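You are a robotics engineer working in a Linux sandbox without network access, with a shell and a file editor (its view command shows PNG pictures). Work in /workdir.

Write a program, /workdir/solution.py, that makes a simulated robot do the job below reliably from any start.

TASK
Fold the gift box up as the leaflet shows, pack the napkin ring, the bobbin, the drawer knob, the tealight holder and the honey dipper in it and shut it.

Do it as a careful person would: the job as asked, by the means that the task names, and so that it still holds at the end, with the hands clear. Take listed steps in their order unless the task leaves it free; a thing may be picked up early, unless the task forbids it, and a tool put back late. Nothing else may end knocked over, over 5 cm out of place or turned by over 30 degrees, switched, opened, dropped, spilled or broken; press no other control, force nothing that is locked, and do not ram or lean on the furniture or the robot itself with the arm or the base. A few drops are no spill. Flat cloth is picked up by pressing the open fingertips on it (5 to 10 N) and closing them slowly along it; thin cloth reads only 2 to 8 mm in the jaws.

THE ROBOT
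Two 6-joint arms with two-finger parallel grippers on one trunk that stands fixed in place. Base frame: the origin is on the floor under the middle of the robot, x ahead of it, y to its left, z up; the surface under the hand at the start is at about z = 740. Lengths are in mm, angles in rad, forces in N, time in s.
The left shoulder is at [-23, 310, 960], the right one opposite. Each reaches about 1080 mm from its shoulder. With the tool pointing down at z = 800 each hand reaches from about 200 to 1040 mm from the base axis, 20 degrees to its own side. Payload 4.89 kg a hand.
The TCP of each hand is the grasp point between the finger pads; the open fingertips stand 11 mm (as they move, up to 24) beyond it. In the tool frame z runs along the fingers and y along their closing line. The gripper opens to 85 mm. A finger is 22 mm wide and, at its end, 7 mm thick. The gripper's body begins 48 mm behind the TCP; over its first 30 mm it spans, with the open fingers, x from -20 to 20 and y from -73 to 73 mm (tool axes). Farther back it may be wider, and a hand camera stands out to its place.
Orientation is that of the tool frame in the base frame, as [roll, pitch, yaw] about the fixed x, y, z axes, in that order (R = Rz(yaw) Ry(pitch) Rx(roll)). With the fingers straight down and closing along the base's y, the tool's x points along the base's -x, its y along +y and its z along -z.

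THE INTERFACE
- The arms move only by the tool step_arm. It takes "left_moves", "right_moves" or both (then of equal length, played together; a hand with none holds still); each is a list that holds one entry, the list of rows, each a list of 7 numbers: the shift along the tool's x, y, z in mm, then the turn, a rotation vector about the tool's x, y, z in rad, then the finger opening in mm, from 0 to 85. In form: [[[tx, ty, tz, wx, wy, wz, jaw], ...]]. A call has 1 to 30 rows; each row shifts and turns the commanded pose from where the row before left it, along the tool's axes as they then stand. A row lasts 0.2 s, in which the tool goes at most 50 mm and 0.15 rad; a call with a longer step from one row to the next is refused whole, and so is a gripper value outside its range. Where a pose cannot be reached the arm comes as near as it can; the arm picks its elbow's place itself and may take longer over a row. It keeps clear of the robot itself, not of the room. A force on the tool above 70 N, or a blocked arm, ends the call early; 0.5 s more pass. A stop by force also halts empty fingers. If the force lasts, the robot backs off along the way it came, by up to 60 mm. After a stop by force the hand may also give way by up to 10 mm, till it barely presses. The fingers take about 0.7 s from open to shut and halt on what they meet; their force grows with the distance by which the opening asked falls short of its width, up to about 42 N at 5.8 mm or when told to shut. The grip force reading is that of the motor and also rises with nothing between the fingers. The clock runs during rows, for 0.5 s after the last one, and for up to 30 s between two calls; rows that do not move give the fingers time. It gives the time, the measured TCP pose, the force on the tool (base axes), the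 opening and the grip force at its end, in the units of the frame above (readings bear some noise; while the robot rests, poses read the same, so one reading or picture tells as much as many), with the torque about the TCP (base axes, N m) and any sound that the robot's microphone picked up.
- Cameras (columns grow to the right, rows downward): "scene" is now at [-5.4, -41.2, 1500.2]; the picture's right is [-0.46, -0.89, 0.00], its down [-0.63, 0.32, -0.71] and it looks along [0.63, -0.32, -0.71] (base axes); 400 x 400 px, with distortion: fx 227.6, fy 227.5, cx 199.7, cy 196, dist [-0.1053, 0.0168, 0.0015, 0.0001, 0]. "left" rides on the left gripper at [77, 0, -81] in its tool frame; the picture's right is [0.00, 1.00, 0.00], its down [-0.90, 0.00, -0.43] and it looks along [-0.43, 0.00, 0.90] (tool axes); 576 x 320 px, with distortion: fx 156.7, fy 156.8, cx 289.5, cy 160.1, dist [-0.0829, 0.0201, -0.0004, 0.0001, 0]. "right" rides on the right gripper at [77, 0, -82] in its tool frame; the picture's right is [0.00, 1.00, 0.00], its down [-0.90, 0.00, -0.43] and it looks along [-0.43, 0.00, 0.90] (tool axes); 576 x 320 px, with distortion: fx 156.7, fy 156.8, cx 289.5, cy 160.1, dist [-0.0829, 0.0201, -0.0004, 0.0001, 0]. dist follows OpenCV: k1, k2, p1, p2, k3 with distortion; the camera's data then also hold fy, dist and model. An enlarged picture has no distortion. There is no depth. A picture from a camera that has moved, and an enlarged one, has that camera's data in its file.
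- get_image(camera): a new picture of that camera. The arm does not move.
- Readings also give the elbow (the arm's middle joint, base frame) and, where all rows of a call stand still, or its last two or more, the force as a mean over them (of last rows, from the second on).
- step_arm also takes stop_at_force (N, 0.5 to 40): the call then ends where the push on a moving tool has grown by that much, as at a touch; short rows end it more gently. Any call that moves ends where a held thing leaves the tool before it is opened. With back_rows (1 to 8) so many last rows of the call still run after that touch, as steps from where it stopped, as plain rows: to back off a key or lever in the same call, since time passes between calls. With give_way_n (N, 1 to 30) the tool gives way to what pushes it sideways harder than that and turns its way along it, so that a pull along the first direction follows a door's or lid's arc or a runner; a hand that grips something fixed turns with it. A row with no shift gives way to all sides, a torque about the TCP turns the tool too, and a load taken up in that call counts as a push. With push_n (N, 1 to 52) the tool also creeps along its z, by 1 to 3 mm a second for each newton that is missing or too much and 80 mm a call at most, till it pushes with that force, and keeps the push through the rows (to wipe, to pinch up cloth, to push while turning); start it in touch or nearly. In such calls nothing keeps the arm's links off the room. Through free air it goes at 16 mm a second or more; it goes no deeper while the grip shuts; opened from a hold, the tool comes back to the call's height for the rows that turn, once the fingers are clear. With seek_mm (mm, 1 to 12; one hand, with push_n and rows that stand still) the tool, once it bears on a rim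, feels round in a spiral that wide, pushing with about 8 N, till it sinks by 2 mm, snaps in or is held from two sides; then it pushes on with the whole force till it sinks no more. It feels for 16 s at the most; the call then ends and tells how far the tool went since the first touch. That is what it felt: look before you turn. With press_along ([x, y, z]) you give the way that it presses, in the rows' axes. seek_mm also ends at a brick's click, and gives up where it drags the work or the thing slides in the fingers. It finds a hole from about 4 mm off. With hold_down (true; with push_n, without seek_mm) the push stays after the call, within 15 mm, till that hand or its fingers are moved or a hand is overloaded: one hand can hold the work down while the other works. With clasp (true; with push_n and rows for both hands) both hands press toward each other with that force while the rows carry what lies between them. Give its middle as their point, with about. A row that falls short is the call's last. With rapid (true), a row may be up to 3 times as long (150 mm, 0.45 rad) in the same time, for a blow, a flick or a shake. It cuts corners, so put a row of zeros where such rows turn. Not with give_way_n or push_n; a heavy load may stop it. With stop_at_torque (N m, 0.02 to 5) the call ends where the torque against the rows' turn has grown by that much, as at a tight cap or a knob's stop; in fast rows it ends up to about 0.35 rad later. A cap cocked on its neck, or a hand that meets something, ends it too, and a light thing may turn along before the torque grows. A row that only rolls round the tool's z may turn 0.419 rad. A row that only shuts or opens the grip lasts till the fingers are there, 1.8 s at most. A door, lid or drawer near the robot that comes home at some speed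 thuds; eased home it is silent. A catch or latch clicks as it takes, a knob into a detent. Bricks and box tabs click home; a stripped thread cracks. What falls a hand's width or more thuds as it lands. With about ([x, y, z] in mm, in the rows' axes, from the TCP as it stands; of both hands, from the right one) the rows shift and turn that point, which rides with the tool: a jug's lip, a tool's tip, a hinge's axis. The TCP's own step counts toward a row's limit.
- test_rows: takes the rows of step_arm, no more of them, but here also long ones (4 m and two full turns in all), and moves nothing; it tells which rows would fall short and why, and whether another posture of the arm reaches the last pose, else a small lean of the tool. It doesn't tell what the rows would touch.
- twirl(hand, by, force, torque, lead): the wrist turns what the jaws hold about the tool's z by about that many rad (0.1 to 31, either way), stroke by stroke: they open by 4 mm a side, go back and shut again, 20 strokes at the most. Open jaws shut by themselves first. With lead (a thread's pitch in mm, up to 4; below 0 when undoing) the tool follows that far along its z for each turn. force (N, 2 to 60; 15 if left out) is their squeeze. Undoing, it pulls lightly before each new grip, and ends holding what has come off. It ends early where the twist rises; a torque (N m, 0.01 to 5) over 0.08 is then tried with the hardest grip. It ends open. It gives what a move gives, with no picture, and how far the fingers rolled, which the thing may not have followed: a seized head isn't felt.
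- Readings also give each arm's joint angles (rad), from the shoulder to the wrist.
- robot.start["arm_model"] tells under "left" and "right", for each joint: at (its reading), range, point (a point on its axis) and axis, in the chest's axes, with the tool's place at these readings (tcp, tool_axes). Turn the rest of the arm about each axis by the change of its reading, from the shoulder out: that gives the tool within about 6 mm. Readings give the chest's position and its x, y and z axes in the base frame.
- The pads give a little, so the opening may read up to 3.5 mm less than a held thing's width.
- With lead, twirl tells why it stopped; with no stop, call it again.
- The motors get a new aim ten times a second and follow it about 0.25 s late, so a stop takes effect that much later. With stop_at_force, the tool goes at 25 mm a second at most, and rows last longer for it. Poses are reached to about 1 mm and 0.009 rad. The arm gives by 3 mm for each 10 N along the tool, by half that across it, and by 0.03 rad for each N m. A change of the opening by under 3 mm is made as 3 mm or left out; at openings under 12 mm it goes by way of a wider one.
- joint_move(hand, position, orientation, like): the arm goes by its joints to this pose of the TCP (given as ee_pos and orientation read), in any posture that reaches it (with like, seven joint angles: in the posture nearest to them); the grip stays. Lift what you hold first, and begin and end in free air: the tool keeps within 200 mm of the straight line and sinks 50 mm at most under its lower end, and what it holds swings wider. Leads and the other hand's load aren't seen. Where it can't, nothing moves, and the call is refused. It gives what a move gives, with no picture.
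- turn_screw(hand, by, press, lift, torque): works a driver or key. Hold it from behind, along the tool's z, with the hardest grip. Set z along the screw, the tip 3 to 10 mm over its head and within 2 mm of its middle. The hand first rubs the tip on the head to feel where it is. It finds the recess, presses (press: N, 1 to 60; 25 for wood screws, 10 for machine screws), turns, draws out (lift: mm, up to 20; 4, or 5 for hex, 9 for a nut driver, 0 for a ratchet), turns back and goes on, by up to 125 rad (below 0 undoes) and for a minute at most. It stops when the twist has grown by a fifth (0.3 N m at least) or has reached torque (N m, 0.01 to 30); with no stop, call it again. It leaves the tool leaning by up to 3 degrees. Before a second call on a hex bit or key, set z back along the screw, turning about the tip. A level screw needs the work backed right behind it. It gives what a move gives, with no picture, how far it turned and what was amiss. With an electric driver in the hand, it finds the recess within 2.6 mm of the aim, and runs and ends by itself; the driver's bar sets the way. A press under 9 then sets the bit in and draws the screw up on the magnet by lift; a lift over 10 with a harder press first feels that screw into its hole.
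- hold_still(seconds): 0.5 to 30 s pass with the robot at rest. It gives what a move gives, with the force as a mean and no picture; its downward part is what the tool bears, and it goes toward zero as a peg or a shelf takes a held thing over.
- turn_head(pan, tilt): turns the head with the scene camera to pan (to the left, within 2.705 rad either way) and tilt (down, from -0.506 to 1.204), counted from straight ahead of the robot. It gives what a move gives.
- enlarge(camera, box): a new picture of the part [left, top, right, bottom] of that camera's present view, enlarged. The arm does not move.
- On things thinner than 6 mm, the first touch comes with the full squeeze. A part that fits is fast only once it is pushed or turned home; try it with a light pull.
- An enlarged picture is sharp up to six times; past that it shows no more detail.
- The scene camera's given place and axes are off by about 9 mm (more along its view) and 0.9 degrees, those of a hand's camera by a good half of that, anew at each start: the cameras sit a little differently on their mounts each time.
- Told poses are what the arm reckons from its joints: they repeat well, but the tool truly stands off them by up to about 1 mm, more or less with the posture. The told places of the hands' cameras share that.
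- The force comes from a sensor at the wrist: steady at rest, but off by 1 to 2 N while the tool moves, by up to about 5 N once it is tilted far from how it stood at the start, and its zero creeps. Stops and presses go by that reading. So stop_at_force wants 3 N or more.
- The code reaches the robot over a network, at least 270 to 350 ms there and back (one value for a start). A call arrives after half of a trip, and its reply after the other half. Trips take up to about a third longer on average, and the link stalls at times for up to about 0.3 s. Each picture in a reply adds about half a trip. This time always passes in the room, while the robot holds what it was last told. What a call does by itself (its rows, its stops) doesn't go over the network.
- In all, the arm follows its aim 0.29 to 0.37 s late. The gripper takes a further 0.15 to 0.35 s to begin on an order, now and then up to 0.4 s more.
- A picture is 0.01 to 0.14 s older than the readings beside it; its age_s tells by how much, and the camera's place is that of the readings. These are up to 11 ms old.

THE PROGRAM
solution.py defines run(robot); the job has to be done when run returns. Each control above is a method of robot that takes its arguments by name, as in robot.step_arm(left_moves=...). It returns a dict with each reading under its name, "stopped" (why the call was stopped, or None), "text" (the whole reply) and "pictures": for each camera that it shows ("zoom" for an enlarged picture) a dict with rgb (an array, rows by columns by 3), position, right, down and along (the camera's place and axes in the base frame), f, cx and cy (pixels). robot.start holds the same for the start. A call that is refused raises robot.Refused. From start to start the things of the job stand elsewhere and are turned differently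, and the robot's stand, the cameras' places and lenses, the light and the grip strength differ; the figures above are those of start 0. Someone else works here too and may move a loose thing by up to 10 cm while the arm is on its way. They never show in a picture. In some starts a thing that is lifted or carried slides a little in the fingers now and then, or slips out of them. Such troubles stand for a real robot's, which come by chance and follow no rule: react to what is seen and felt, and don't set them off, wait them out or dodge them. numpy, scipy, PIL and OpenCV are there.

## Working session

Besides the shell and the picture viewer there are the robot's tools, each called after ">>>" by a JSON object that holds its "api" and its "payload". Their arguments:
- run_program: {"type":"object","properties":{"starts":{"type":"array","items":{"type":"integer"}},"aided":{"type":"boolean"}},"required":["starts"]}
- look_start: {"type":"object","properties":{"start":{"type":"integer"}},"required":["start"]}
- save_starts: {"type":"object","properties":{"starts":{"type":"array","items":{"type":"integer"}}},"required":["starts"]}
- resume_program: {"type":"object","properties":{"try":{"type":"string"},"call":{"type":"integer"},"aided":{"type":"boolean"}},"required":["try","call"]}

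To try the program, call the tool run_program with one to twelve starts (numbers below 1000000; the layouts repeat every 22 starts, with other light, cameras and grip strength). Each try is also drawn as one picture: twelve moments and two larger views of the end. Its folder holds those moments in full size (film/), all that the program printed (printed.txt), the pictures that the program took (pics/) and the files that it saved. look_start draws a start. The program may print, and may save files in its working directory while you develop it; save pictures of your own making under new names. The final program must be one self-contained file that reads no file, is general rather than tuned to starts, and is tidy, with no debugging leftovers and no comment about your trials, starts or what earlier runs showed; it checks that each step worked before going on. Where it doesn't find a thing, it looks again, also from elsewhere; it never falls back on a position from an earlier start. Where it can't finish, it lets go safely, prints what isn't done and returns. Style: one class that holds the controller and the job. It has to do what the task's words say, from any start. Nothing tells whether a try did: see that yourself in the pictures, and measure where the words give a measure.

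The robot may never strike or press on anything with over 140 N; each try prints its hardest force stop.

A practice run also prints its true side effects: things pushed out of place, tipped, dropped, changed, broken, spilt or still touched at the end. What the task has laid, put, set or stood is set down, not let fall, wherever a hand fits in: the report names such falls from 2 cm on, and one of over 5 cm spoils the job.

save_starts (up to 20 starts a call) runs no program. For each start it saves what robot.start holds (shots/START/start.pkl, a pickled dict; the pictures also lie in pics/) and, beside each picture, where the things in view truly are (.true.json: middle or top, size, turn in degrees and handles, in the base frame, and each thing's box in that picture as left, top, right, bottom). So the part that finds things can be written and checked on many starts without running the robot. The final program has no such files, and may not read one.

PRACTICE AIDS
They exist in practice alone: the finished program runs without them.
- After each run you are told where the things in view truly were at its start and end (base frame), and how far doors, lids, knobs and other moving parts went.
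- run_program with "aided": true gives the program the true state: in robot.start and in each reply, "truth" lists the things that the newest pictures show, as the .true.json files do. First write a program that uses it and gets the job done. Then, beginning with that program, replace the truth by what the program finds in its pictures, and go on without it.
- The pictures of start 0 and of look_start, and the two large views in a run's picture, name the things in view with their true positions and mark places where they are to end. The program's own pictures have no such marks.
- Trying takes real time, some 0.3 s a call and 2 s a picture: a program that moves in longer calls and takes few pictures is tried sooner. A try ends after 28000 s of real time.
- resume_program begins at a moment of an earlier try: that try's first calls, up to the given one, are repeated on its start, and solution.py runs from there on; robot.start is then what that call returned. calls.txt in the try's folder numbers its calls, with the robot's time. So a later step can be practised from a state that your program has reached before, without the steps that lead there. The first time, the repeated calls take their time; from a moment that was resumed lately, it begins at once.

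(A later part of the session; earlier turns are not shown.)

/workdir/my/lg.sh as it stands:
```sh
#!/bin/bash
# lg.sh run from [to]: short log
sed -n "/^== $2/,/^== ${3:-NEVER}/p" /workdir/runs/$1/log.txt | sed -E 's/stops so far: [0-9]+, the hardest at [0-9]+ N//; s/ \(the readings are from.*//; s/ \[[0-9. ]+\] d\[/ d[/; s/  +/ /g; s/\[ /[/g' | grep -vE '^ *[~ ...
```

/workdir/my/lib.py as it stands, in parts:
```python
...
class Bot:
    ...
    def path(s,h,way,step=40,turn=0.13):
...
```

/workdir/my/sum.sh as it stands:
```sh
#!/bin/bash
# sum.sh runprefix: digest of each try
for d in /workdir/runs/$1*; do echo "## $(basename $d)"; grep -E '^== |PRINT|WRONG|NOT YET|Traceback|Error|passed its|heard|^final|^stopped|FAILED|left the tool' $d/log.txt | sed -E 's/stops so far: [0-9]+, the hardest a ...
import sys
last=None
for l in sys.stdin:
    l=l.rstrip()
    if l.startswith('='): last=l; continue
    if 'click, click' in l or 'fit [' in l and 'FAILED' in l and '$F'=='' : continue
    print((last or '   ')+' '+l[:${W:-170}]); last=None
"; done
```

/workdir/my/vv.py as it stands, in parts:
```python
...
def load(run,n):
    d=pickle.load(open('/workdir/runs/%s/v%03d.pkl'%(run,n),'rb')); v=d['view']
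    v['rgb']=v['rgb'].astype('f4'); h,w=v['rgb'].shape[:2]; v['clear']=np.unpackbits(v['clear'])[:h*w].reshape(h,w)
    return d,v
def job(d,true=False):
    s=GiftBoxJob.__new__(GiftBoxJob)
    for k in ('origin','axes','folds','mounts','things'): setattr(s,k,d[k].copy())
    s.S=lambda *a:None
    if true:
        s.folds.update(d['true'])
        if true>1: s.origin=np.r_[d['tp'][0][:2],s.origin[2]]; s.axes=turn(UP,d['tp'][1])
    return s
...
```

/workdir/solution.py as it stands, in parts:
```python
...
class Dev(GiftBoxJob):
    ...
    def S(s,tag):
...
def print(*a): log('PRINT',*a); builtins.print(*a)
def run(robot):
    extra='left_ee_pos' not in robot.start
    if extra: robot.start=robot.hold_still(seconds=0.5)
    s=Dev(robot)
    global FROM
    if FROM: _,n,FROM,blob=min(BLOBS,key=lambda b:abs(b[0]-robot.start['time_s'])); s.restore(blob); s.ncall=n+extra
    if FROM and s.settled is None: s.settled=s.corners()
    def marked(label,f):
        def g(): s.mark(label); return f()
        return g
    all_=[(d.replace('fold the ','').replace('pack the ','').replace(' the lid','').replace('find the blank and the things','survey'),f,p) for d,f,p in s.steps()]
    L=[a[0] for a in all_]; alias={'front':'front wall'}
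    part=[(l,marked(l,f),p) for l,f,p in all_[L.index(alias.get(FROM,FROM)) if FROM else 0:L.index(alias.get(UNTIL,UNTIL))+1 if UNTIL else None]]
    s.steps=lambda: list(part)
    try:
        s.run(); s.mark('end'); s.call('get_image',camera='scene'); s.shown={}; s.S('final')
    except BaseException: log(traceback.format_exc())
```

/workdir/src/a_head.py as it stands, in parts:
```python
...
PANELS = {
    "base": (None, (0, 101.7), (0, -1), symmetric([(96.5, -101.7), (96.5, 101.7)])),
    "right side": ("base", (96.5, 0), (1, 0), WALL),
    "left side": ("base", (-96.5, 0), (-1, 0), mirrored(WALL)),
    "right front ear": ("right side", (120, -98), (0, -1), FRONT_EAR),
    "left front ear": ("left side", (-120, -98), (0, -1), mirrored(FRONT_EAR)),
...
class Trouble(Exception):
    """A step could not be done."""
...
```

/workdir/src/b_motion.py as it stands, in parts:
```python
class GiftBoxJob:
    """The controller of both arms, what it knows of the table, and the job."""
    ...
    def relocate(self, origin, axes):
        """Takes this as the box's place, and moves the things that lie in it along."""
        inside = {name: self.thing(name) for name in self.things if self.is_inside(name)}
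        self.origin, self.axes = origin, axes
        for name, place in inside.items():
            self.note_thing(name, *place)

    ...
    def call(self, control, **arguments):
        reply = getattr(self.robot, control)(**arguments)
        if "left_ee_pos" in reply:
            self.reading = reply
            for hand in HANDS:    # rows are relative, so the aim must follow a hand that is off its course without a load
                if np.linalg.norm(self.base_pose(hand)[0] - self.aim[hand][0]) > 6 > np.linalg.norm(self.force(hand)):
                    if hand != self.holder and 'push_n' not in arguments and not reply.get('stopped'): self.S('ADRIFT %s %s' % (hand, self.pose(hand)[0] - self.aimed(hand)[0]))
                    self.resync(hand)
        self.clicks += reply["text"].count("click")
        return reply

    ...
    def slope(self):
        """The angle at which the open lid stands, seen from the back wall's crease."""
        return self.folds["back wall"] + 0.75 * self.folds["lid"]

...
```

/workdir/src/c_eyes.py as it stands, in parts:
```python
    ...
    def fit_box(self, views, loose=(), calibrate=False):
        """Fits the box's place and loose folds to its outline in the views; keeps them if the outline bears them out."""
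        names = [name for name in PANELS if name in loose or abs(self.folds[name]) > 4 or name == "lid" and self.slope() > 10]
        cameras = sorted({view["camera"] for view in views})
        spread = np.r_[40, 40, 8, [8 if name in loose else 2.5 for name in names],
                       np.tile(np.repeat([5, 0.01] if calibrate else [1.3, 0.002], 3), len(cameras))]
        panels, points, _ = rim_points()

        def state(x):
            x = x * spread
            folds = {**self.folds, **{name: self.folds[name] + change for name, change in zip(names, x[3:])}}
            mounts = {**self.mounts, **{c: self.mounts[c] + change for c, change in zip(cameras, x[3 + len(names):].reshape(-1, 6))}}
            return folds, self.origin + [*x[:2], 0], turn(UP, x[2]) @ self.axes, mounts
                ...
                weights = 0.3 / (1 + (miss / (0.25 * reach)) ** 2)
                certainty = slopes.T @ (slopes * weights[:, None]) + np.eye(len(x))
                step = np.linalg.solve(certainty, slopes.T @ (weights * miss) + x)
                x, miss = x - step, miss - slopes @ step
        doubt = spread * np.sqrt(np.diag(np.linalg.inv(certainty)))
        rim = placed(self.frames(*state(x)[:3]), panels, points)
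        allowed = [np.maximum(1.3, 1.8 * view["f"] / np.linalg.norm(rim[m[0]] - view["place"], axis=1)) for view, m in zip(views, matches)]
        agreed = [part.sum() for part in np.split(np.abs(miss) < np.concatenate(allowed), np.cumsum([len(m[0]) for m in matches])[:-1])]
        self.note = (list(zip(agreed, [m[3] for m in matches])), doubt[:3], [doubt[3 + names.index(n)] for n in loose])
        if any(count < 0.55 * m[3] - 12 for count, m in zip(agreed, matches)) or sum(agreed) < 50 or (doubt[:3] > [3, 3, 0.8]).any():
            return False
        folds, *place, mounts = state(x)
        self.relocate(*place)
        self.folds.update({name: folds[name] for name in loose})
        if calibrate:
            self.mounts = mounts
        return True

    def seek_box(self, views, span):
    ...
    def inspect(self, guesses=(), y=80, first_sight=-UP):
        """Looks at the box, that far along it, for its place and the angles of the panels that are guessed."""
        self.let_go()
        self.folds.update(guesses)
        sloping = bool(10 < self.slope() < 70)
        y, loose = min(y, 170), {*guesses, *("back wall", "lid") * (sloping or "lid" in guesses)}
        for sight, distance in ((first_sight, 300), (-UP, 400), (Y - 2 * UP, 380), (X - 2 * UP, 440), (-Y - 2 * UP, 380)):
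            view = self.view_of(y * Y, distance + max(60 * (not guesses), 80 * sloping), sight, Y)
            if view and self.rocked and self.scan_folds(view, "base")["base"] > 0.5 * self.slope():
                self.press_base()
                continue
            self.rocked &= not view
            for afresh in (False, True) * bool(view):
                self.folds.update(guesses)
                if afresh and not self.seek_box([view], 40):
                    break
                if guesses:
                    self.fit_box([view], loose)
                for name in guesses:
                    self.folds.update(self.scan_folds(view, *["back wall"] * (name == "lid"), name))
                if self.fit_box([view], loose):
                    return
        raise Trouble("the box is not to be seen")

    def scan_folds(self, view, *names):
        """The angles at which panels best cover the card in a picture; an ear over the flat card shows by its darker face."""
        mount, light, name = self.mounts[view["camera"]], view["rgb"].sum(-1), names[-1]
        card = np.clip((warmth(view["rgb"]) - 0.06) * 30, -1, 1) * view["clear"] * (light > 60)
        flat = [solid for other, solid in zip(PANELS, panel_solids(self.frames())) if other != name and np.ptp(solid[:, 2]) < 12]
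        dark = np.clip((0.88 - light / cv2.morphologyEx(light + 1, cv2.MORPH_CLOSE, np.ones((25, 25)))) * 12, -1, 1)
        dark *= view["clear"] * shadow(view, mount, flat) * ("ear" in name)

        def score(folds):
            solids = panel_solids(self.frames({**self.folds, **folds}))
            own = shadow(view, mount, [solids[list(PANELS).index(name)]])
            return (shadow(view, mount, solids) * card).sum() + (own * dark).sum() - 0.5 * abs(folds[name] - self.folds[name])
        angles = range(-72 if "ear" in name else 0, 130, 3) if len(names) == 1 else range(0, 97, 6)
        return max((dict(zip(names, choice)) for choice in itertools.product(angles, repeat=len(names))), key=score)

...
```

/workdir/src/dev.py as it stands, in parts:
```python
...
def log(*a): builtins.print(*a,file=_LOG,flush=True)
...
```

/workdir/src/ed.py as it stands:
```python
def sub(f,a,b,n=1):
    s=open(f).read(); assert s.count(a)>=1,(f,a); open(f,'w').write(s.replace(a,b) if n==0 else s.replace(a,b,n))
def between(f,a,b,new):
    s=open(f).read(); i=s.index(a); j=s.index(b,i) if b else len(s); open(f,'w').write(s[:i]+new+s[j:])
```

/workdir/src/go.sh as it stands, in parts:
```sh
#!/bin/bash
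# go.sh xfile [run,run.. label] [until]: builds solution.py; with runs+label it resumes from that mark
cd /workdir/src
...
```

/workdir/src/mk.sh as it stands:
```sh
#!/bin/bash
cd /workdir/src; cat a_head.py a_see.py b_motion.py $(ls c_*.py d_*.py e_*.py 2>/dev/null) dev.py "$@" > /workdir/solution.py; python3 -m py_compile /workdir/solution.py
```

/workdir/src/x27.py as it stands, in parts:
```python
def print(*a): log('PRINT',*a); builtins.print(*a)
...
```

```bash
cd /workdir/my; ./sum.sh 087
```

```text
## 087_start47
=shut#313 PRINT The box is folded, packed and shut.
=end#336 final #337 908.2 d[-1.8 0.1] -0.3 LW=98 lid=94 flap=86 LFE=90 LBE=89 BW=88 RW=97 RBE=89 LS=90 IW=90 RS=89 FW=89 WT=90 RFE=90
## 087_start48
=right front ear#89  WRONG {'right front ear': (87, 73.1)}
=lid flap#199 PRINT Trying again: the box is not where it was.
=left lid wing#237  WRONG {'left lid wing': (128, 97.9)}
=shut#310  ! 802.1 stopped in row 3 (left hand): the held thing left the tool
    PRINT The box is folded, packed and shut.
=end#333 final #334 820.5 d[ 1.3 -2.1] 0.3 BW=87 lid=93 RBE=89 RW=97 LBE=89 LW=98 flap=87 RS=89 LS=89 FW=89 LFE=90 WT=91 IW=88 RFE=90
## 087_start49
=shut#295  ! 837.4 stopped in row 4 (left hand): the held thing left the tool
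    PRINT The box is folded, packed and shut.
=end#320 final #321 857.6 d[-3.7 1.8] -0.5 LS=90 BW=88 LBE=90 FW=89 RS=89 LFE=90 RBE=90 WT=90 lid=94 RW=97 LW=98 IW=89 RFE=90 flap=85
## 087_start50
=back wall#162 PRINT Trying again: the box is not where it was.
=left lid wing#216  WRONG {'left lid wing': (128, 97.5)}
=shut#305  ! 848.4 stopped in row 3 (left hand): the held thing left the tool
    PRINT The box is folded, packed and shut.
=end#328 final #329 867.0 d[-0.6 -0.5] -0.3 LW=97 LBE=89 LS=90 lid=93 LFE=90 BW=87 flap=87 RBE=89 RS=89 RW=97 FW=89 WT=89 IW=90 RFE=90
## 087_start52
=shut#304 PRINT The box is folded, packed and shut.
=end#326 final #327 855.1 d[-0.7 0.9] -0.2 LBE=90 LS=89 BW=88 LW=98 lid=93 LFE=90 RBE=90 FW=89 RS=89 RW=97 WT=88 IW=91 RFE=90 flap=87
## 087_start53
=front wall#112  ! 352.0 stopped in row 14 (right hand): the held thing left the tool
=lid flap#176 PRINT Trying again: the box is not where it was.
=shut#281 PRINT The box is folded, packed and shut.
=end#303 final #304 767.8 d[-1.3 -0.5] 0.5 LW=96 LBE=89 lid=93 BW=88 flap=86 LS=89 RW=96 RBE=89 LFE=90 RS=89 FW=89 WT=88 IW=91 RFE=90
## 087_start54
=shut#330 PRINT The box is folded, packed and shut.
=end#353 final #354 938.0 d[-1.3 -0.1] -0.4 LBE=89 LS=89 BW=87 LW=98 lid=93 LFE=90 RBE=89 FW=89 RS=89 RW=97 RFE=90 WT=90 IW=90 flap=87
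## 087_start56
=right front ear#97  WRONG {'right front ear': (87, 74.2)}
=shut#297 PRINT The box is folded, packed and shut.
=end#319 final #320 843.2 d[-1.9 1.7] 0.2 RBE=90 RW=97 BW=89 RS=89 lid=92 LBE=90 flap=88 LW=97 RFE=90 LS=90 FW=89 WT=88 IW=91 LFE=90
## 087_start58
=left front ear#121  WRONG {'left front ear': (95, 75.4)}
=shut#329 PRINT The box is folded, packed and shut.
=end#352 final #353 906.6 d[ 2. -0.7] 0.3 RBE=90 BW=88 RS=89 RW=97 lid=94 LBE=90 LW=97 LS=89 RFE=90 flap=86 FW=89 WT=86 IW=93 LFE=90
## 087_start59
=left lid wing#191 PRINT Trying again: the box is not where it was.
=shut#282  ! 778.1 stopped in row 3 (left hand): the held thing left the tool
     WRONG {'lid': (42, 93.2)}
    NOT YET #303 790.7 R [-121.9 2.2 186.8] F [-3 -2 2] j85 d[-2.3 2.3] 0.1
=shut#303 PRINT Trying again: the box is not where it was.
=shut#311 PRINT The box is folded, packed and shut.
=end#313 final #314 811.4 d[-0.2 0.8] 0.5 LBE=89 BW=88 LFE=90 LW=98 LS=89 IW=87 lid=93 WT=92 FW=89 RBE=89 RS=89 RW=97 RFE=90 flap=86
## 087_start67
=left front ear#139  WRONG {'left front ear': (95, 83.2)}
=shut#344 PRINT The box is folded, packed and shut.
=end#367 final #368 970.1 d[ 2.5 -0.5] 0.5 BW=87 lid=93 RBE=89 RW=97 LW=96 LBE=89 flap=87 RS=89 LS=89 FW=89 RFE=90 WT=88 IW=91 LFE=90
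## 087_start73
=shut#299  WRONG {'lid': (37, 93.8), 'lid flap': (60, 86.1)}
    NOT YET #320 823.5 L [-120.9 0.8 186.6] F [-1 0 0] j85 d[ 0.8 -1.2] 0.1
=shut#320  WRONG {'lid': (36, 94.0), 'lid flap': (57, 85.8)}
    NOT YET #337 867.8 L [-119.6 1.6 188.1] F [-1 0 0] j85 d[ 1.2 -1.2] 0.1
=shut#337  WRONG {'lid': (37, 94.1), 'lid flap': (57, 85.7)}
    NOT YET #354 911.8 L [-122. 2.7 186.8] F [-1 0 0] j85 d[ 0.1 -1. ] 0.0
=shut#354  WRONG {'lid': (37, 94.3), 'lid flap': (54, 85.5)}
    NOT YET #371 955.9 L [-120.2 2.4 187.2] F [-1 0 0] j85 d[ 0.1 -0.8] 0.1
=shut#371 PRINT Trying again: the box is not where it was.
=shut#379 PRINT The box is folded, packed and shut.
=end#381 final #382 978.9 d[-2.1 0.1] 0.5 LFE=90 LW=96 lid=94 LBE=89 BW=88 flap=86 RW=96 LS=90 IW=94 RBE=89 RS=90 FW=89 RFE=90 WT=85
```

```bash
cd /workdir/my; X='TRAVELOFF|ADRIFT' W=210 ./lg.sh 087_start73 shut | head -50; echo; X='TRAVELOFF|ADRIFT' W=210 ./lg.sh 087_start59 shut | head -40
```

```text
== shut #299 t=776 cpu=39
 fit [301] ok [(156, 167)] d[0.4 -2.1] -0.3 | LBE 91(87) IW 90(94) WT 90(85)
 fit [303] ok [(391, 401)] d[0.3 -1.2] -0.1 lid 9(8)+-2.9 BW 30(31)+-2.5 | LBE 91(87) IW 90(94) WT 90(85)
shut ('left', (90, -20), 5, 16.9591343616) #303 779.8 d[0.3 -1.2] -0.1 
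 fit [306, 307] ok [(203, 221), (207, 209)] d[-1.6 1.1] -0.2 | LBE 91(87) IW 90(94) WT 90(85)
over #312 804.0 L [3.7 77.5 62.6] F [0 0 2] j80 R [0.5 -134.6 162.8] F [-2 -1 -2] j0 d[0.3 -5.2] -0.2 lid=72 LBE=90 BW=90 RBE=90
tucked #313 807.5 L [3.8 78.5 62.7] F [0 5 2] j81 R [0.6 -100.5 102.7] F [-2 -7 -1] j0 d[0.5 1.1] -0.6 lid=78 BW=86 flap=115
in 0.2 #314 810.4 L [4.2 73.9 41.4] F [0 3 5] j80 R [1.1 -110.5 77. ] F [-2 -1 -2] j0 d[0.8 -1.8] -0.4 lid=92 BW=90 flap=89 RBE=94
left #315 813.0 L [4.2 73.5 41.2] F [0 2 5] j80 R [0.4 -74.7 127.4] F [-2 -1 -2] j0 d[0.6 -2.2] -0.4 
home #316 816.1 L [4.1 73.5 41.2] F [1 3 6] j80 R [0.7 -74.9 76.6] F [-2 -1 -2] j0 d[0.6 -2.2] -0.4 
up #317 818.0 L [3.7 73.2 100.5] F [0 1 0] j80 R [0.9 -75. 136.5] F [-2 0 -2] j0 d[0.5 -3.9] -0.4 lid=94 BW=88 flap=86 RBE=90
 fit [320] ok [(360, 360)] d[0.4 -0.7] 0.1 lid 93(94)+-1.2 BW 87(88)+-1.3 flap 86(86)+-8.0 | IW 90(94) RBE 82(90) WT 90(85)
 fit [320] ok [(322, 464)] d[0.8 -1.2] 0.1 lid 37(94)+-1.5 BW 89(88)+-1.4 flap 60(86)+-8.0 | IW 90(94) RBE 82(90) WT 90(85)
 WRONG {'lid': (37, 93.8), 'lid flap': (60, 86.1)}
NOT YET #320 823.5 L [-120.9 0.8 186.6] F [-1 0 0] j85 d[0.8 -1.2] 0.1 
== shut #320 t=824 cpu=41
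shut ('left', (90, -20), 5, 12.175904505992172) #320 823.5 L [-120.9 0.8 186.6] F [-1 0 0] j85 d[0.8 -1.2] 0.1 
 fit [323, 324] ok [(150, 288), (205, 206)] d[-0.8 1.2] -0.2 | lid 37(94) flap 60(86) IW 90(94) RBE 82(90) WT 90(85)
over #329 848.0 L [4.1 77.8 63. ] F [0 1 1] j80 R [0.4 -134.5 162.2] F [-2 -1 -2] j0 d[0.8 0. ] 0.2 
tucked #330 851.5 L [4.1 77.8 63. ] F [1 1 1] j80 R [0.8 -98.7 102.4] F [-2 -1 -2] j0 d[0.7 0. ] 0.2 
in -0.3 #331 854.4 L [4.4 73. 40.9] F [1 1 2] j80 R [0.8 -110.9 76.9] F [-1 0 -2] j0 d[0.8 -2.3] -0.1 
left #332 857.3 L [4.3 73.1 40.9] F [1 1 2] j80 R [0. -74.7 127.3] F [-1 -1 -2] j0 d[0.7 -2.3] -0.1 
home #333 860.4 L [4.3 73.1 40.9] F [1 1 3] j80 R [0.2 -75.1 75.9] F [-2 -1 -2] j0 d[0.8 -2.3] -0.1 
up #334 862.3 L [4.1 73.5 101. ] F [0 1 0] j80 R [0.3 -75. 136.6] F [-1 -1 -2] j0 d[0.8 -3.4] -0.1 
 fit [337] ok [(365, 367)] d[0.5 -0.5] 0.1 lid 94(94)+-1.1 BW 87(88)+-1.2 flap 86(86)+-8.0 | IW 90(94) RBE 82(89) WT 90(85)
 fit [337] ok [(323, 469)] d[1.2 -1.2] 0.1 lid 36(94)+-1.4 BW 89(88)+-1.3 flap 57(86)+-8.0 | IW 90(94) RBE 82(89) WT 90(85)
 WRONG {'lid': (36, 94.0), 'lid flap': (57, 85.8)}
NOT YET #337 867.8 L [-119.6 1.6 188.1] F [-1 0 0] j85 d[1.2 -1.2] 0.1 
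== shut #337 t=868 cpu=42
shut ('left', (90, -20), 5, 14.175069520137153) #337 867.8 L [-119.6 1.6 188.1] F [-1 0 0] j85 d[1.2 -1.2] 0.1 
 fit [340, 341] ok [(151, 283), (204, 206)] d[-0.7 1.4] -0.1 | lid 36(94) flap 57(86) IW 90(94) RBE 82(89) WT 90(85)
over #346 892.2 L [3.7 77.4 62.8] F [0 1 0] j80 R [0.4 -135.3 161.7] F [-2 -1 -2] j0 d[1.2 0.1] 0.2 
tucked #347 895.7 L [3.7 77.4 62.8] F [0 1 0] j80 R [0.3 -99.3 101.7] F [-1 -1 -2] j0 d[1. -0.1] 0.1 
in 0.1 #348 898.6 L [3.7 73.6 41.3] F [0 1 1] j80 R [0.3 -111.8 76.1] F [-1 -1 -2] j0 d[0.9 -2.1] 0.0 
left #349 901.3 L [3.7 73.6 41.3] F [0 1 1] j80 R [0.2 -75.8 127.5] F [-2 -1 -2] j0 d[0.9 -2.1] 0.0 
home #350 904.4 L [3.7 73.6 41.3] F [0 1 1] j80 R [0.6 -75.6 75.8] F [-1 -1 -2] j0 d[0.9 -2.1] 0.0 
up #351 906.3 L [3.6 73.6 100.8] F [0 0 0] j80 R [0.6 -75.8 136.9] F [-2 -1 -3] j0 d[0.9 -3.7] -0.1 
 fit [354] ok [(388, 388)] d[0.2 -0.8] -0.0 lid 94(94)+-1.2 BW 87(88)+-1.3 flap 86(86)+-8.0 | IW 90(94) RBE 82(89) WT 90(85)
 fit [354] ok [(330, 476)] d[0.1 -1. ] 0.0 lid 37(94)+-1.3 BW 87(88)+-1.2 flap 57(86)+-8.0 | IW 90(94) RBE 82(89) WT 90(85)
 WRONG {'lid': (37, 94.1), 'lid flap': (57, 85.7)}
NOT YET #354 911.8 L [-122. 2.7 186.8] F [-1 0 0] j85 d[0.1 -1. ] 0.0 
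== shut #354 t=912 cpu=42
shut ('left', (90, -20), 0, 9.434073473482595) #354 911.8 L [-122. 2.7 186.8] F [-1 0 0] j85 d[0.1 -1. ] 0.0 
 fit [357, 358] ok [(144, 273), (180, 243)] d[-1. 2.4] 0.0 | lid 37(94) flap 57(86) IW 90(94) RBE 82(89) WT 90(85)
over #363 936.2 L [3.4 77.4 62.9] F [0 1 0] j80 R [0.3 -136.3 161.7] F [-2 -1 -2] j0 d[0.1 -0.9] 0.0 
tucked #364 939.7 L [3.4 77.4 62.9] F [0 1 0] j80 R [0.8 -99.3 101.3] F [-1 -1 -2] j0 d[0.2 -0.7] 0.0 
in -0.3 #365 942.6 L [4. 73.8 40.9] F [0 1 2] j81 R [0.6 -112.7 76.5] F [-1 -1 -2] j0 d[0.2 -2.2] -0.1 
left #366 945.3 L [4. 73.8 40.9] F [0 1 2] j81 R [0.6 -76.2 126.4] F [-2 -1 -2] j0 d[0.2 -2.1] -0.1 
home #367 948.4 L [4. 73.8 40.9] F [-1 1 3] j81 R [0.4 -76.2 76.2] F [-2 -1 -2] j0 d[0.2 -2.2] -0.1 
up #368 950.3 L [3.3 73.8 100.6] F [0 1 -1] j80 R [0.5 -76.1 136.1] F [-2 -1 -2] j0 d[0.3 -3.6] -0.1 

== shut #282 t=746 cpu=49
 fit [284] ok [(138, 146)] d[-0.7 0.2] -0.0 | LBE 91(84)
 fit [286] ok [(379, 387)] d[-0.6 0.1] -0.1 BW 32(34)+-2.7 lid 0(-1)+-3.2 | LBE 91(84)
shut ('left', (90, 0), 0, 22.351627864085067) #286 750.2 d[-0.6 0.1] -0.1 
 fit [288, 289] ok [(239, 241), (217, 222)] d[0.3 1.5] 0.0 | LBE 91(84)
over #294 770.2 L [-0.7 78.8 64. ] F [0 1 3] j80 R [-0.3 -133.9 161.1] F [-2 -2 -4] j0 d[-0.3 -4.4] -0.3 LBE=90 BW=90 lid=68 RBE=90
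tucked #295 773.8 L [-0.7 79.7 63.2] F [-1 5 0] j81 R [-0.5 -98.6 100.6] F [-2 -6 -2] j0 d[-0.4 5.1] -0.1 BW=87 lid=76 flap=106
in 2.7 #296 776.8 L [0. 75.2 44.5] F [0 4 7] j82 R [-0.8 -110.7 75.2] F [-3 -5 -3] j0 d[-0.7 1.4] -0.2 lid=89 flap=90
 ! 778.1 stopped in row 3 (left hand): the held thing left the tool; the commanded pose is now the measured one
left #298 780.6 L [-0.4 74.6 42.4] F [0 0 1] j80 R [0. -74.5 126. ] F [-1 -3 -3] j0 d[-0.8 0.2] -0.3 lid=91 flap=88
home #299 783.8 L [-0.3 74.6 42.2] F [0 0 1] j80 R [0. -74.5 75. ] F [-1 -3 -3] j0 d[-0.8 0.3] -0.3 lid=93
up #300 785.8 L [-0.8 74.7 102.4] F [-1 -1 0] j80 R [-0.3 -74.8 135.3] F [-2 -2 -3] j0 d[-0.9 -0.9] -0.3 
 fit [303] ok [(365, 365)] d[-1.9 2.2] 0.1 BW 85(88)+-1.3 lid 95(93)+-1.2 flap 86(86)+-8.0 | RBE 84(89)
 fit [303] ok [(330, 442)] d[-2.3 2.3] 0.1 BW 85(88)+-1.5 lid 42(93)+-1.6 flap 78(86)+-8.0 | RBE 84(89)
 WRONG {'lid': (42, 93.2)}
NOT YET #303 790.7 R [-121.9 2.2 186.8] F [-3 -2 2] j85 d[-2.3 2.3] 0.1 
== shut #303 t=791 cpu=50
shut ('left', (90, 0), 5, 17.968571038339377) #303 790.7 R [-121.9 2.2 186.8] F [-3 -2 2] j85 d[-2.3 2.3] 0.1 
 fit [306, 307] FAILED [(182, 353), (198, 213)] d[-2.2 2.4] 0.0 | lid 42(93) RBE 84(89) flap 78(86)
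PRINT Trying again: the box is not where it was.
 fit [311] ok [(173, 270)] d[1.1 0.5] 0.5 BW 92(88)+-3.0 lid 82(93)+-3.1 | RBE 84(89) flap 78(86)
 fit [311] ok [(261, 278)] d[-0.3 1. ] 0.1 BW 84(88)+-1.2 lid 96(93)+-8.0 | RBE 84(89) flap 78(86)
== shut #311 t=805 cpu=51
PRINT The box is folded, packed and shut.
== end #313 t=811 cpu=51
final #314 811.4 d[-0.2 0.8] 0.5 LBE=89 BW=88 LFE=90 LW=98 LS=89 IW=87 lid=93 WT=92 FW=89 RBE=89 RS=89 RW=97 RFE=90 flap=86
```

```bash
cd /workdir/runs; for r in 48 50 53 59; do echo "# $r"; grep -B4 -A4 -m1 'not where it was' 087_start$r/log.txt | cut -c1-230; done; cat ../my/vv.py
```

```text
# 48
   fit [217] ok [(431, 438)] [1.6 1.6 0.2] d[ 1.1 -2.4] -0.2 lid -2(-2)+-2.7 BW 28(28)+-2.2 | LBE 91(83)
moves [] #217 546.6 d[ 1.1 -2.4] -0.2 
plan left 1 spot [ 20. 185.] az 280 tilt 35 room 24 cpu 2.8
   fit [219, 220] FAILED [(110, 112), (101, 235)] [1.2 1.1 0.2] d[ 0.9 -2.4] -0.2 | LBE 91(83)
PRINT Trying again: the box is not where it was.
TRAVELOFF right [ 1.6 -1.3 -1. ] #221 557.8 d[ 0.9 -2.4] -0.2 
   fit [222] ok [(517, 520)] [1.6 1.6 0.2] d[ 0.9 -2.3] -0.2 flap 1(0)+-3.9 lid -2(-2)+-2.3 BW 28(28)+-1.8 | LBE 91(83)
   fit [222] ok [(517, 521)] [1.6 1.6 0.2] d[ 0.9 -2.3] -0.2 flap 2(0)+-4.0 lid -2(-2)+-2.3 BW 29(28)+-1.8 | LBE 91(83)
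== lid flap  #222 t=558 cpu=32
# 50
== back wall  #162 t=448 cpu=20
plan left 21 spot [  0. -45.] az 260 tilt 25 room 24 cpu 1.4
TRAVELOFF left [1.1 0.5 2.4] #163 452.2 L [-156.   213.7   68.9] F [ 1  1 -1] j80 d[-0.4 -2.1] -0.2  tab [7.4 0.8]
   fit [165, 166] FAILED [(106, 233), (208, 211)] [1.  1.  0.1] d[-0.4 -2. ] -0.2 | LBE 93(85)
PRINT Trying again: the box is not where it was.
TRAVELOFF right [ 3.1 -2.9  1.4] #169 466.1 L [ 46.1 114.5 217.4] F [0 0 0] j85 d[-0.4 -2.1] -0.2  tab [7.4 0.8]
   fit [170] ok [(362, 424)] [1.5 1.5 0.2] d[-0.6 -1.6] -0.2 BW 0(0)+-0.3 | LBE 93(85)
   fit [170] ok [(358, 419)] [1.5 1.5 0.2] d[-0.7 -1.6] -0.2 BW 0(0)+-0.3 | LBE 93(85)
== back wall  #170 t=466 cpu=21
# 53
   fit [176] ok [(496, 499)] [1.6 1.5 0.2] d[-0.8 -1.6] 0.1 BW 27(28)+-1.7 RW 98(97)+-1.2 lid -0(-1)+-2.1 | LBE 90(83)
== lid flap  #176 t=463 cpu=28
plan left 1 spot [-20. 185.] az 300 tilt 35 room 24 cpu 2.6
   fit [178, 179] FAILED [(103, 107), (98, 212)] [1.3 1.1 0.2] d[-0.8 -1.6] 0.1 | LBE 90(83)
PRINT Trying again: the box is not where it was.
   fit [181] ok [(493, 498)] [1.6 1.5 0.2] d[-0.4 -1.5] 0.1 BW 27(28)+-1.7 flap 2(0)+-4.0 lid -0(-1)+-2.2 | LBE 90(83)
   fit [181] ok [(502, 506)] [1.6 1.5 0.2] d[-0.5 -1.5] 0.1 BW 27(28)+-1.8 flap 2(0)+-3.9 lid -0(-1)+-2.2 | LBE 90(83)
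== lid flap  #181 t=474 cpu=31
plan left 3 spot [ 20. 185.] az 260 tilt 25 room 24 cpu 2.7
# 59
   fit [191] ok [(474, 480)] [1.6 1.6 0.2] d[-0.1 -1.4] -0.0 BW 28(28)+-1.8 lid -2(-1)+-2.3 flap 67(67)+-1.1 | LBE 91(83)
== left lid wing  #191 t=517 cpu=31
plan left 0 spot [-20. 185.] az 300 tilt 35 room 24 cpu 3.2
   fit [193, 194] FAILED [(374, 378), (82, 179)] [1.1 1.1 0.2] d[-0.1 -1.4] -0.0 | LBE 91(83)
PRINT Trying again: the box is not where it was.
TRAVELOFF right [2.7 0.  1.5] #195 528.7 d[-0.1 -1.4] -0.0 
   fit [196] ok [(480, 489)] [1.6 1.6 0.2] d[-0.5 -1.2] -0.1 BW 28(28)+-1.8 LW 19(23)+-4.1 lid -1(-1)+-2.3 | LBE 91(83)
   fit [196] ok [(481, 489)] [1.6 1.6 0.2] d[-0.5 -1.2] -0.1 BW 28(28)+-1.8 LW 19(23)+-4.2 lid -1(-1)+-2.3 | LBE 91(83)
== left lid wing  #196 t=529 cpu=35
import sys,pickle,numpy as np,cv2
G={}
exec(''.join(open('/workdir/src/'+f).read() for f in ('a_head.py','a_see.py','b_motion.py','c_eyes.py')),G)
globals().update(G)
def load(run,n):
    d=pickle.load(open('/workdir/runs/%s/v%03d.pkl'%(run,n),'rb')); v=d['view']
    v['rgb']=v['rgb'].astype('f4'); h,w=v['rgb'].shape[:2]; v['clear']=np.unpackbits(v['clear'])[:h*w].reshape(h,w)
    return d,v
def job(d,true=False):
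    s=GiftBoxJob.__new__(GiftBoxJob)
    for k in ('origin','axes','folds','mounts','things'): setattr(s,k,d[k].copy())
    s.S=lambda *a:None
    if true:
        s.folds.update(d['true'])
        if true>1: s.origin=np.r_[d['tp'][0][:2],s.origin[2]]; s.axes=turn(UP,d['tp'][1])
    return s
def draw(v,s,lines=True,reach=6,mask=True):
    im=v['rgb'].copy()
    if mask: im[v['clear']==0]*=0.6
    im=np.ascontiguousarray(im.clip(0,255).astype('u1')[...,::-1]); m=s.mounts[v['camera']]; F=s.frames()
    if lines:
        k,n,e,c=match_outline(v,m,F,reach); pn,pt,_=rim_points(); px=project(v,m,placed(F,pn[k],pt[k]))
        for name in PANELS: cv2.polylines(im,[np.round(project(v,m,outline_of(name,F))).clip(-3000,3000).astype('i4')],True,(255,160,0),1)
        for a,b in zip(px,e): cv2.circle(im,tuple(np.round(b).astype(int)),1,(0,255,0) if np.linalg.norm(a-b)<1.5 else (0,0,255),-1)
    return im
def mont(ims,cols=2,out='/workdir/my/a.png',scale=1):
    h=max(i.shape[0] for i in ims); w=max(i.shape[1] for i in ims)
    ims=[cv2.copyMakeBorder(i,0,h-i.shape[0],0,w-i.shape[1],0) for i in ims]; ims+=[ims[0]*0]*(-len(ims)%cols)
    im=np.vstack([np.hstack(ims[i:i+cols]) for i in range(0,len(ims),cols)])
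    cv2.imwrite(out,cv2.resize(im,None,fx=scale,fy=scale,interpolation=cv2.INTER_AREA))
if __name__=='__main__':
    ims=[]; mode=sys.argv[1]; run=None
    for a in sys.argv[2:]:
        if '_' in a: run=a; continue
        d,v=load(run,int(a)); im=draw(v,job(d,mode.count('t')),'r' not in mode); cv2.putText(im,'%s %s'%(a,v['camera']),(4,14),0,.5,(0,255,255)); ims.append(im)
    mont(ims,2 if len(ims)<5 else 3,scale=1 if len(ims)<5 else .8)
```

```bash
cd /workdir/my; python3 vv.py x 087_start73 320 087_start59 303 194 087_start48 220 087_start50 165 087_start53 179
```

```text
(no output)
```

View /workdir/my/a.png

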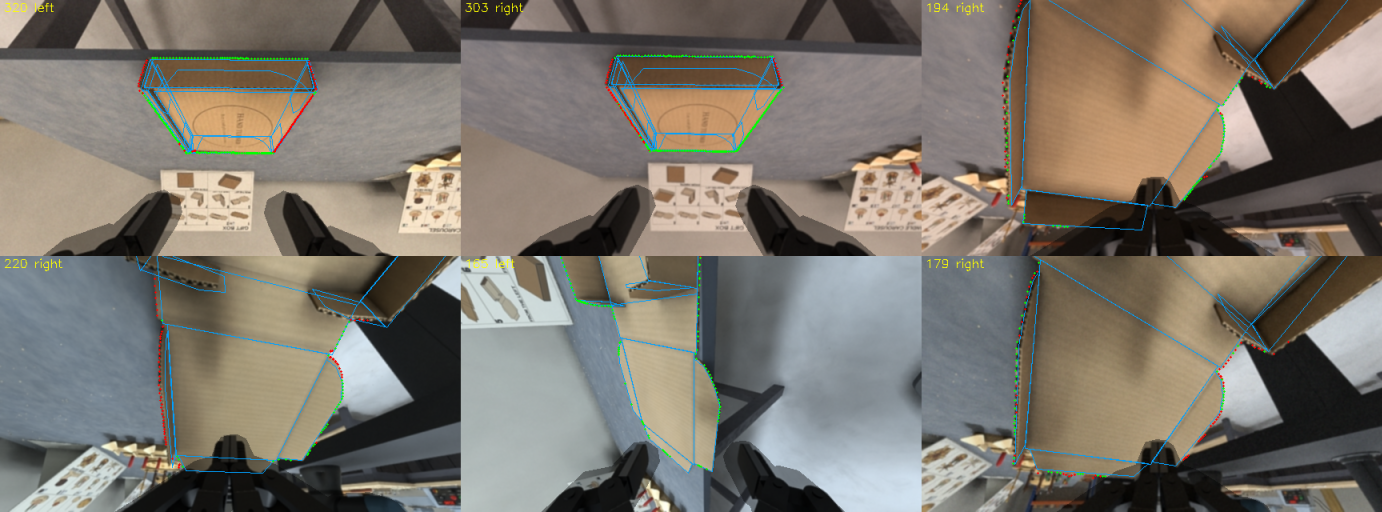

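```bash
cd /workdir/src; cat > /tmp/e.py <<'EOF'
from ed import *
sub('c_eyes.py','''keeps them if the outline bears them out."""''','''keeps them if the outline bears them out.

        Returns the share of the outline that agrees, or 0.
        """''')
sub('c_eyes.py','''(doubt[:3] > [3, 3, 0.8]).any():
            return False''','''(doubt[:3] > [3, 3, 0.8]).any():
            return 0''')
sub('c_eyes.py','''            self.mounts = mounts
        return True
''','''            self.mounts = mounts
        return sum(agreed) / sum(m[3] for m in matches)
''')
between('c_eyes.py','''                if guesses:
                    self.fit_box([view], loose)''','''        raise Trouble("the box is not to be seen")''','''                if self.fit_folds(view, guesses, loose):
                    return
''')
sub('c_eyes.py','''    def scan_folds(self''','''    def fit_folds(self, view, guessed, loose):
        """Fits the box from the guessed angles and from the best ones of a scan; keeps the scan's unless they agree clearly less."""
        share = self.fit_box([view], loose)
        if not guessed:
            return share
        folds, place = dict(self.folds), (self.origin, self.axes)
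        for name in guessed:
            self.folds.update(self.scan_folds(view, *["back wall"] * (name == "lid"), name))
        scanned = self.fit_box([view], loose)
        if share > max(0.8, scanned + 0.06):
            self.folds = folds
            self.relocate(*place)
            return share
        return scanned

    def scan_folds(self''')
EOF
cat ed.py; python3 /tmp/e.py; sed -n '/def inspect/,/def scan_folds/p' c_eyes.py
```

```text
def sub(f,a,b,n=1):
    s=open(f).read(); assert s.count(a)>=1,(f,a); open(f,'w').write(s.replace(a,b) if n==0 else s.replace(a,b,n))
def between(f,a,b,new):
    s=open(f).read(); i=s.index(a); j=s.index(b,i) if b else len(s); open(f,'w').write(s[:i]+new+s[j:])
    def inspect(self, guesses=(), y=80, first_sight=-UP):
        """Looks at the box, that far along it, for its place and the angles of the panels that are guessed."""
        self.let_go()
        self.folds.update(guesses)
        sloping = bool(10 < self.slope() < 70)
        y, loose = min(y, 170), {*guesses, *("back wall", "lid") * (sloping or "lid" in guesses)}
        for sight, distance in ((first_sight, 300), (-UP, 400), (Y - 2 * UP, 380), (X - 2 * UP, 440), (-Y - 2 * UP, 380)):
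            view = self.view_of(y * Y, distance + max(60 * (not guesses), 80 * sloping), sight, Y)
            if view and self.rocked and self.scan_folds(view, "base")["base"] > 0.5 * self.slope():
                self.press_base()
                continue
            self.rocked &= not view
            for afresh in (False, True) * bool(view):
                self.folds.update(guesses)
                if afresh and not self.seek_box([view], 40):
                    break
                if guesses:
                    self.fit_box([view], loose)
                for name in guesses:
                    self.folds.update(self.scan_folds(view, *["back wall"] * (name == "lid"), name))
                if self.fit_box([view], loose):
                    return
        raise Trouble("the box is not to be seen")

    def scan_folds(self, view, *names):Traceback (most recent call last):
  File "/tmp/e.py", line 1, in <module>
    from ed import *
ModuleNotFoundError: No module named 'ed'
```

```bash
cd /workdir/runs; ls; du -sh . ; df -h /workdir | tail -1
```

```text
003_start5
004_start9
005_start9
006_start9
007_start9
008_start9
009_start9
010_start9
011_start9
012_start9
013_start15
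014_start15
015_start9
016_start9
017_start15
018_start15
019_start15
020_start15
021_start15
022_start15
023_start15
024_start15
025_start15
026_start15
027_start15
028_start15
029_start15
030_start15
031_start15
032_start15
033_start15
034_start15
035_start15
036_start15
037_start15
038_start15
039_start15
040_start15
041_start15
042_start15
043_start15
044_start15
045_start15
046_start15
047_start15
048_start15
049_start15
050_start15
051_start15
052_start15
053_start15
054_start15
055_start15
056_start15
057_start15
058_start15
059_start15
060_start15
061_start0
061_start1
061_start10
061_start12
061_start13
061_start16
061_start18
061_start3
061_start4
061_start5
061_start6
061_start7
062_start1
062_start16
062_start4
063_start16
063_start4
064_start16
064_start4
065_start16
066_start16
067_start16
068_start0
068_start10
068_start19
068_start3
069_start19
070_start0
071_start0
072_start1
072_start10
072_start19
072_start2
072_start3
072_start5
073_start11
073_start12
073_start13
073_start14
073_start17
073_start18
073_start20
073_start21
073_start3
073_start6
073_start7
073_start8
074_start1
074_start10
074_start12
074_start2
074_start4
074_start8
075_start1
076_start1
077_start0
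077_start10
077_start12
077_start3
077_start4
077_start8
078_start0
078_start1
078_start10
078_start12
078_start4
078_start8
079_start24
079_start25
079_start27
079_start28
079_start29
079_start31
079_start33
079_start35
079_start36
079_start37
080_start35
081_start35
082_start35
083_start35
084_start35
085_start35
086_start38
086_start39
086_start40
086_start41
086_start42
086_start43
086_start44
086_start45
086_start46
086_start51
086_start55
086_start57
087_start47
087_start48
087_start49
087_start50
087_start52
087_start53
087_start54
087_start56
087_start58
087_start59
087_start67
087_start73
5.3G	.
/dev/vda        252G  6.9G   75G   9% /
```

```bash
cd /workdir/src; PYTHONPATH=. python3 /tmp/e.py; sed -n '/def inspect/,/def scan_folds/p' c_eyes.py | tail -28
cat > ../my/insp.py <<'EOF'
import sys,re,glob,os
from vv import *
SHORT={n:''.join(w[0] for w in n.split()).upper() if ' ' in n else n for n in PANELS}
SHORT.update({'lid flap':'flap','right lid wing':'RW','left lid wing':'LW'})
for run in sorted(sum((glob.glob('/workdir/runs/'+p+'*') for p in sys.argv[1:]),[])):
    run=os.path.basename(run); label=None; last=None
    for l in open('/workdir/runs/%s/log.txt'%run):
        if l.startswith('== '): label=l[3:].split('  ')[0]
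        m=re.match(r'\s+fit \[(\d+)\] ',l)
        if m and m[1]==last:
            last=None
            d,v=load(run,int(m[1]))
            if label=='shut': g=['lid','lid flap']
            elif 'side' in label: g=[label]+[e for e in PANELS if PANELS[e][0]==label]
            elif 'ear' in label: g=[label,PANELS[label][0]]
            elif label in PANELS: g=[label]
            else: continue
            s=job(d); s.rocked=False
            sloping=bool(10<s.slope()<70); loose={*g,*("back wall","lid")*(sloping or 'lid' in g)}
            a=s.fit_box([v],loose); fa={n:round(s.folds[n]) for n in g}
            for n in g: s.folds.update(s.scan_folds(v,*["back wall"]*(n=="lid"),n))
            b=s.fit_box([v],loose); fb={n:round(s.folds[n]) for n in g}
            t={n:round(d['true'].get(n,-999)) for n in g}
            ea,eb=(max(abs(f[n]-t[n]) for n in g) for f in (fa,fb))
            if max(ea,eb)>10 or a>b+0.02: print(run,m[1],label,'%.2f %.2f'%(a,b),list(fa.values()),list(fb.values()),list(t.values()),flush=True)
        elif m: last=m[1]
EOF
cd ../my; (python3 insp.py 086 > /tmp/i1.txt 2>&1 &  python3 insp.py 087 > /tmp/i2.txt 2>&1; wait); cat /tmp/i1.txt /tmp/i2.txt
```

```text
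            if view and self.rocked and self.scan_folds(view, "base")["base"] > 0.5 * self.slope():
                self.press_base()
                continue
            self.rocked &= not view
            for afresh in (False, True) * bool(view):
                self.folds.update(guesses)
                if afresh and not self.seek_box([view], 40):
                    break
                if self.fit_folds(view, guesses, loose):
                    return
        raise Trouble("the box is not to be seen")

    def fit_folds(self, view, guessed, loose):
        """Fits the box from the guessed angles and from the best ones of a scan; keeps the scan's unless they agree clearly less."""
        share = self.fit_box([view], loose)
        if not guessed:
            return share
        folds, place = dict(self.folds), (self.origin, self.axes)
        for name in guessed:
            self.folds.update(self.scan_folds(view, *["back wall"] * (name == "lid"), name))
        scanned = self.fit_box([view], loose)
        if share > max(0.8, scanned + 0.06):
            self.folds = folds
            self.relocate(*place)
            return share
        return scanned

    def scan_folds(self, view, *names):
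Traceback (most recent call last):
  File "/workdir/my/insp.py", line 20, in <module>
    a=s.fit_box([v],loose); fa={n:round(s.folds[n]) for n in g}
  File "<string>", line 993, in fit_box
  File "<string>", line 601, in relocate
AttributeError: 'GiftBoxJob' object has no attribute 'is_inside'
Traceback (most recent call last):
  File "/workdir/my/insp.py", line 20, in <module>
    a=s.fit_box([v],loose); fa={n:round(s.folds[n]) for n in g}
  File "<string>", line 993, in fit_box
  File "<string>", line 601, in relocate
AttributeError: 'GiftBoxJob' object has no attribute 'is_inside'
```

```bash
cd /workdir/my; sed -i "s/'b_motion.py','c_eyes.py')/'b_motion.py','c_eyes.py','c_fold.py','d_move.py','e_job.py')/" vv.py; (python3 insp.py 086 > /tmp/i1.txt 2>&1 &  python3 insp.py 087 > /tmp/i2.txt 2>&1; wait); cat /tmp/i1.txt /tmp/i2.txt
```

```text
086_start44 291 shut 0.99 0.91 [93, 86] [92, 87] [93, 86]
086_start45 154 left front ear 0.84 0.84 [80, 88] [95, 88] [77, 87]
087_start47 334 shut 0.99 0.92 [93, 86] [92, 87] [94, 86]
087_start48 100 right front ear 0.74 0.74 [76, 91] [87, 91] [73, 90]
087_start48 250 left lid wing 0.97 0.96 [98] [113] [98]
087_start50 230 left lid wing 0.97 0.96 [98] [128] [98]
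087_start58 132 left front ear 0.82 0.81 [79, 87] [95, 87] [75, 86]
087_start59 303 shut 1.00 0.75 [95, 86] [42, 78] [93, 86]
087_start59 311 shut 0.62 0.95 [80, 78] [96, 78] [93, 86]
087_start67 150 left front ear 0.85 0.85 [82, 83] [95, 83] [83, 83]
087_start73 320 shut 1.00 0.69 [93, 86] [36, 57] [94, 86]
087_start73 337 shut 0.99 0.69 [94, 86] [36, 57] [94, 86]
087_start73 354 shut 1.00 0.69 [94, 86] [37, 57] [94, 86]
087_start73 371 shut 1.00 0.68 [94, 86] [37, 60] [94, 86]
087_start73 379 shut 0.58 0.93 [74, 54] [90, 54] [94, 86]
```

```bash
cd /workdir/runs; grep -hE '^refind' 08[67]*/log.txt | awk '{for(i=1;i<=NF;i++) if($i ~ /^(inf|[0-9]+\.[0-9])$/){print $i; break}}' | sort -g | awk '{a[NR]=$1} END{print NR, a[int(NR/2)], a[int(NR*.9)], a[NR-5],a[NR-4],a[NR-3],a[NR-2],a[NR-1],a[NR]}'; grep -E '^refind [a-z ]+ (inf|[1-9][0-9]+\.)' 08[67]*/log.txt 079*/log.txt | cut -c1-150; grep -c '^things' 08[67]*/log.txt | tr '\n' ' '; grep -E '^set ' 087*/log.txt | sed -E 's/ #.*//' | awk -F'[][]' '{split($2,a," "); d=sqrt(a[1]^2+a[2]^2); if(d>5) print $0}'
```

```text
159 2.1 4.2 5.9 5.9 6.2 6.7 8.1 11.9
087_start50/log.txt:refind drawer knob 11.9 [0.6208061499357072] #293 789.0 L [ 291.9 -263.6  106.6] F [-1  0 -1] j58 d[-0.7 -2.2] 0.0 
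079_start28/log.txt:refind drawer knob 13.0 [0.6399975451871973] #274 738.5 L [ 288.5 -264.   106.9] F [1 0 0] j58 d[ 0.8 -0.9] -0.3 
086_start38/log.txt:1 086_start39/log.txt:1 086_start40/log.txt:1 086_start41/log.txt:1 086_start42/log.txt:1 086_start43/log.txt:1 086_start44/log.txt:1 086_start45/log.txt:1 086_start46/log.txt:1 086_start51/log.txt:2 086_start55/log.txt:1 086_start57/log.txt:1 087_start47/log.txt:1 087_start48/log.txt:1 087_start49/log.txt:1 087_start50/log.txt:1 087_start52/log.txt:1 087_start53/log.txt:1 087_start54/log.txt:1 087_start56/log.txt:1 087_start58/log.txt:1 087_start59/log.txt:1 087_start67/log.txt:1 087_start73/log.txt:1 087_start48/log.txt:set honey dipper [ 1.2 -6.8 -3. ]
087_start48/log.txt:set tealight holder [ 1.9 -4.8 -3. ]
087_start48/log.txt:set napkin ring [-2.3 -6.2 -3. ]
087_start48/log.txt:set bobbin [-1.4 -6.7 -3. ]
087_start49/log.txt:set tealight holder [ 8.4  0.4 -3. ]
087_start50/log.txt:set honey dipper [-4.  -3.8 -3. ]
087_start52/log.txt:set honey dipper [ 5.  -1.7 -3. ]
087_start56/log.txt:set bobbin [ 3.8 -9.1 -3. ]
087_start59/log.txt:set bobbin [ 3.  -5.7 -3. ]
```

```bash
cd /workdir/src; cat > final.py <<'EOF'
import re
s=''.join(open(f).read() for f in ('a_head.py','a_see.py','b_motion.py','c_eyes.py','c_fold.py','d_move.py','e_job.py'))
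out=[]
for l in s.split('\n'):
    t=l.strip()
    if t.startswith(('self.S(','self.note =')) or t.startswith('if ') and ': self.S(' in t: continue
    out.append(re.sub(r'; self\.S\(.*$','',l))
s=re.sub(r'\n{4,}','\n\n\n','\n'.join(out)).rstrip()+'\n\n\ndef run(robot):\n    GiftBoxJob(robot).run()\n'
assert 'self.S(' not in s and 'self.note ' not in s
compile(s,'solution.py','exec')
open('/workdir/solution.py','w').write(s)
EOF
python3 final.py; cd ..; wc solution.py; awk '{n=length($0); if(n>150)a++; if(n>140)b++; if(n>130)c++; if(n>120)d++} END{print a,b,c,d}' solution.py; python3 -m pyflakes solution.py; python3 -m black --version; python3 - <<'EOF'
import re,ast
s=open('/workdir/solution.py').read()
t=ast.parse(s)
names=[n.name for n in ast.walk(t) if isinstance(n,(ast.FunctionDef,ast.ClassDef))]+[x.id for n in t.body if isinstance(n,ast.Assign) for tt in n.targets for x in ast.walk(tt) if isinstance(x,ast.Name)]
print([n for n in names if len(re.findall(r'\b'+n+r'\b',s))<2])
EOF
```

```text
  1797  13127 102547 solution.py
4 13 46 109
['__init__']
python3.13: No module named pyflakes
python3.13: No module named black
```

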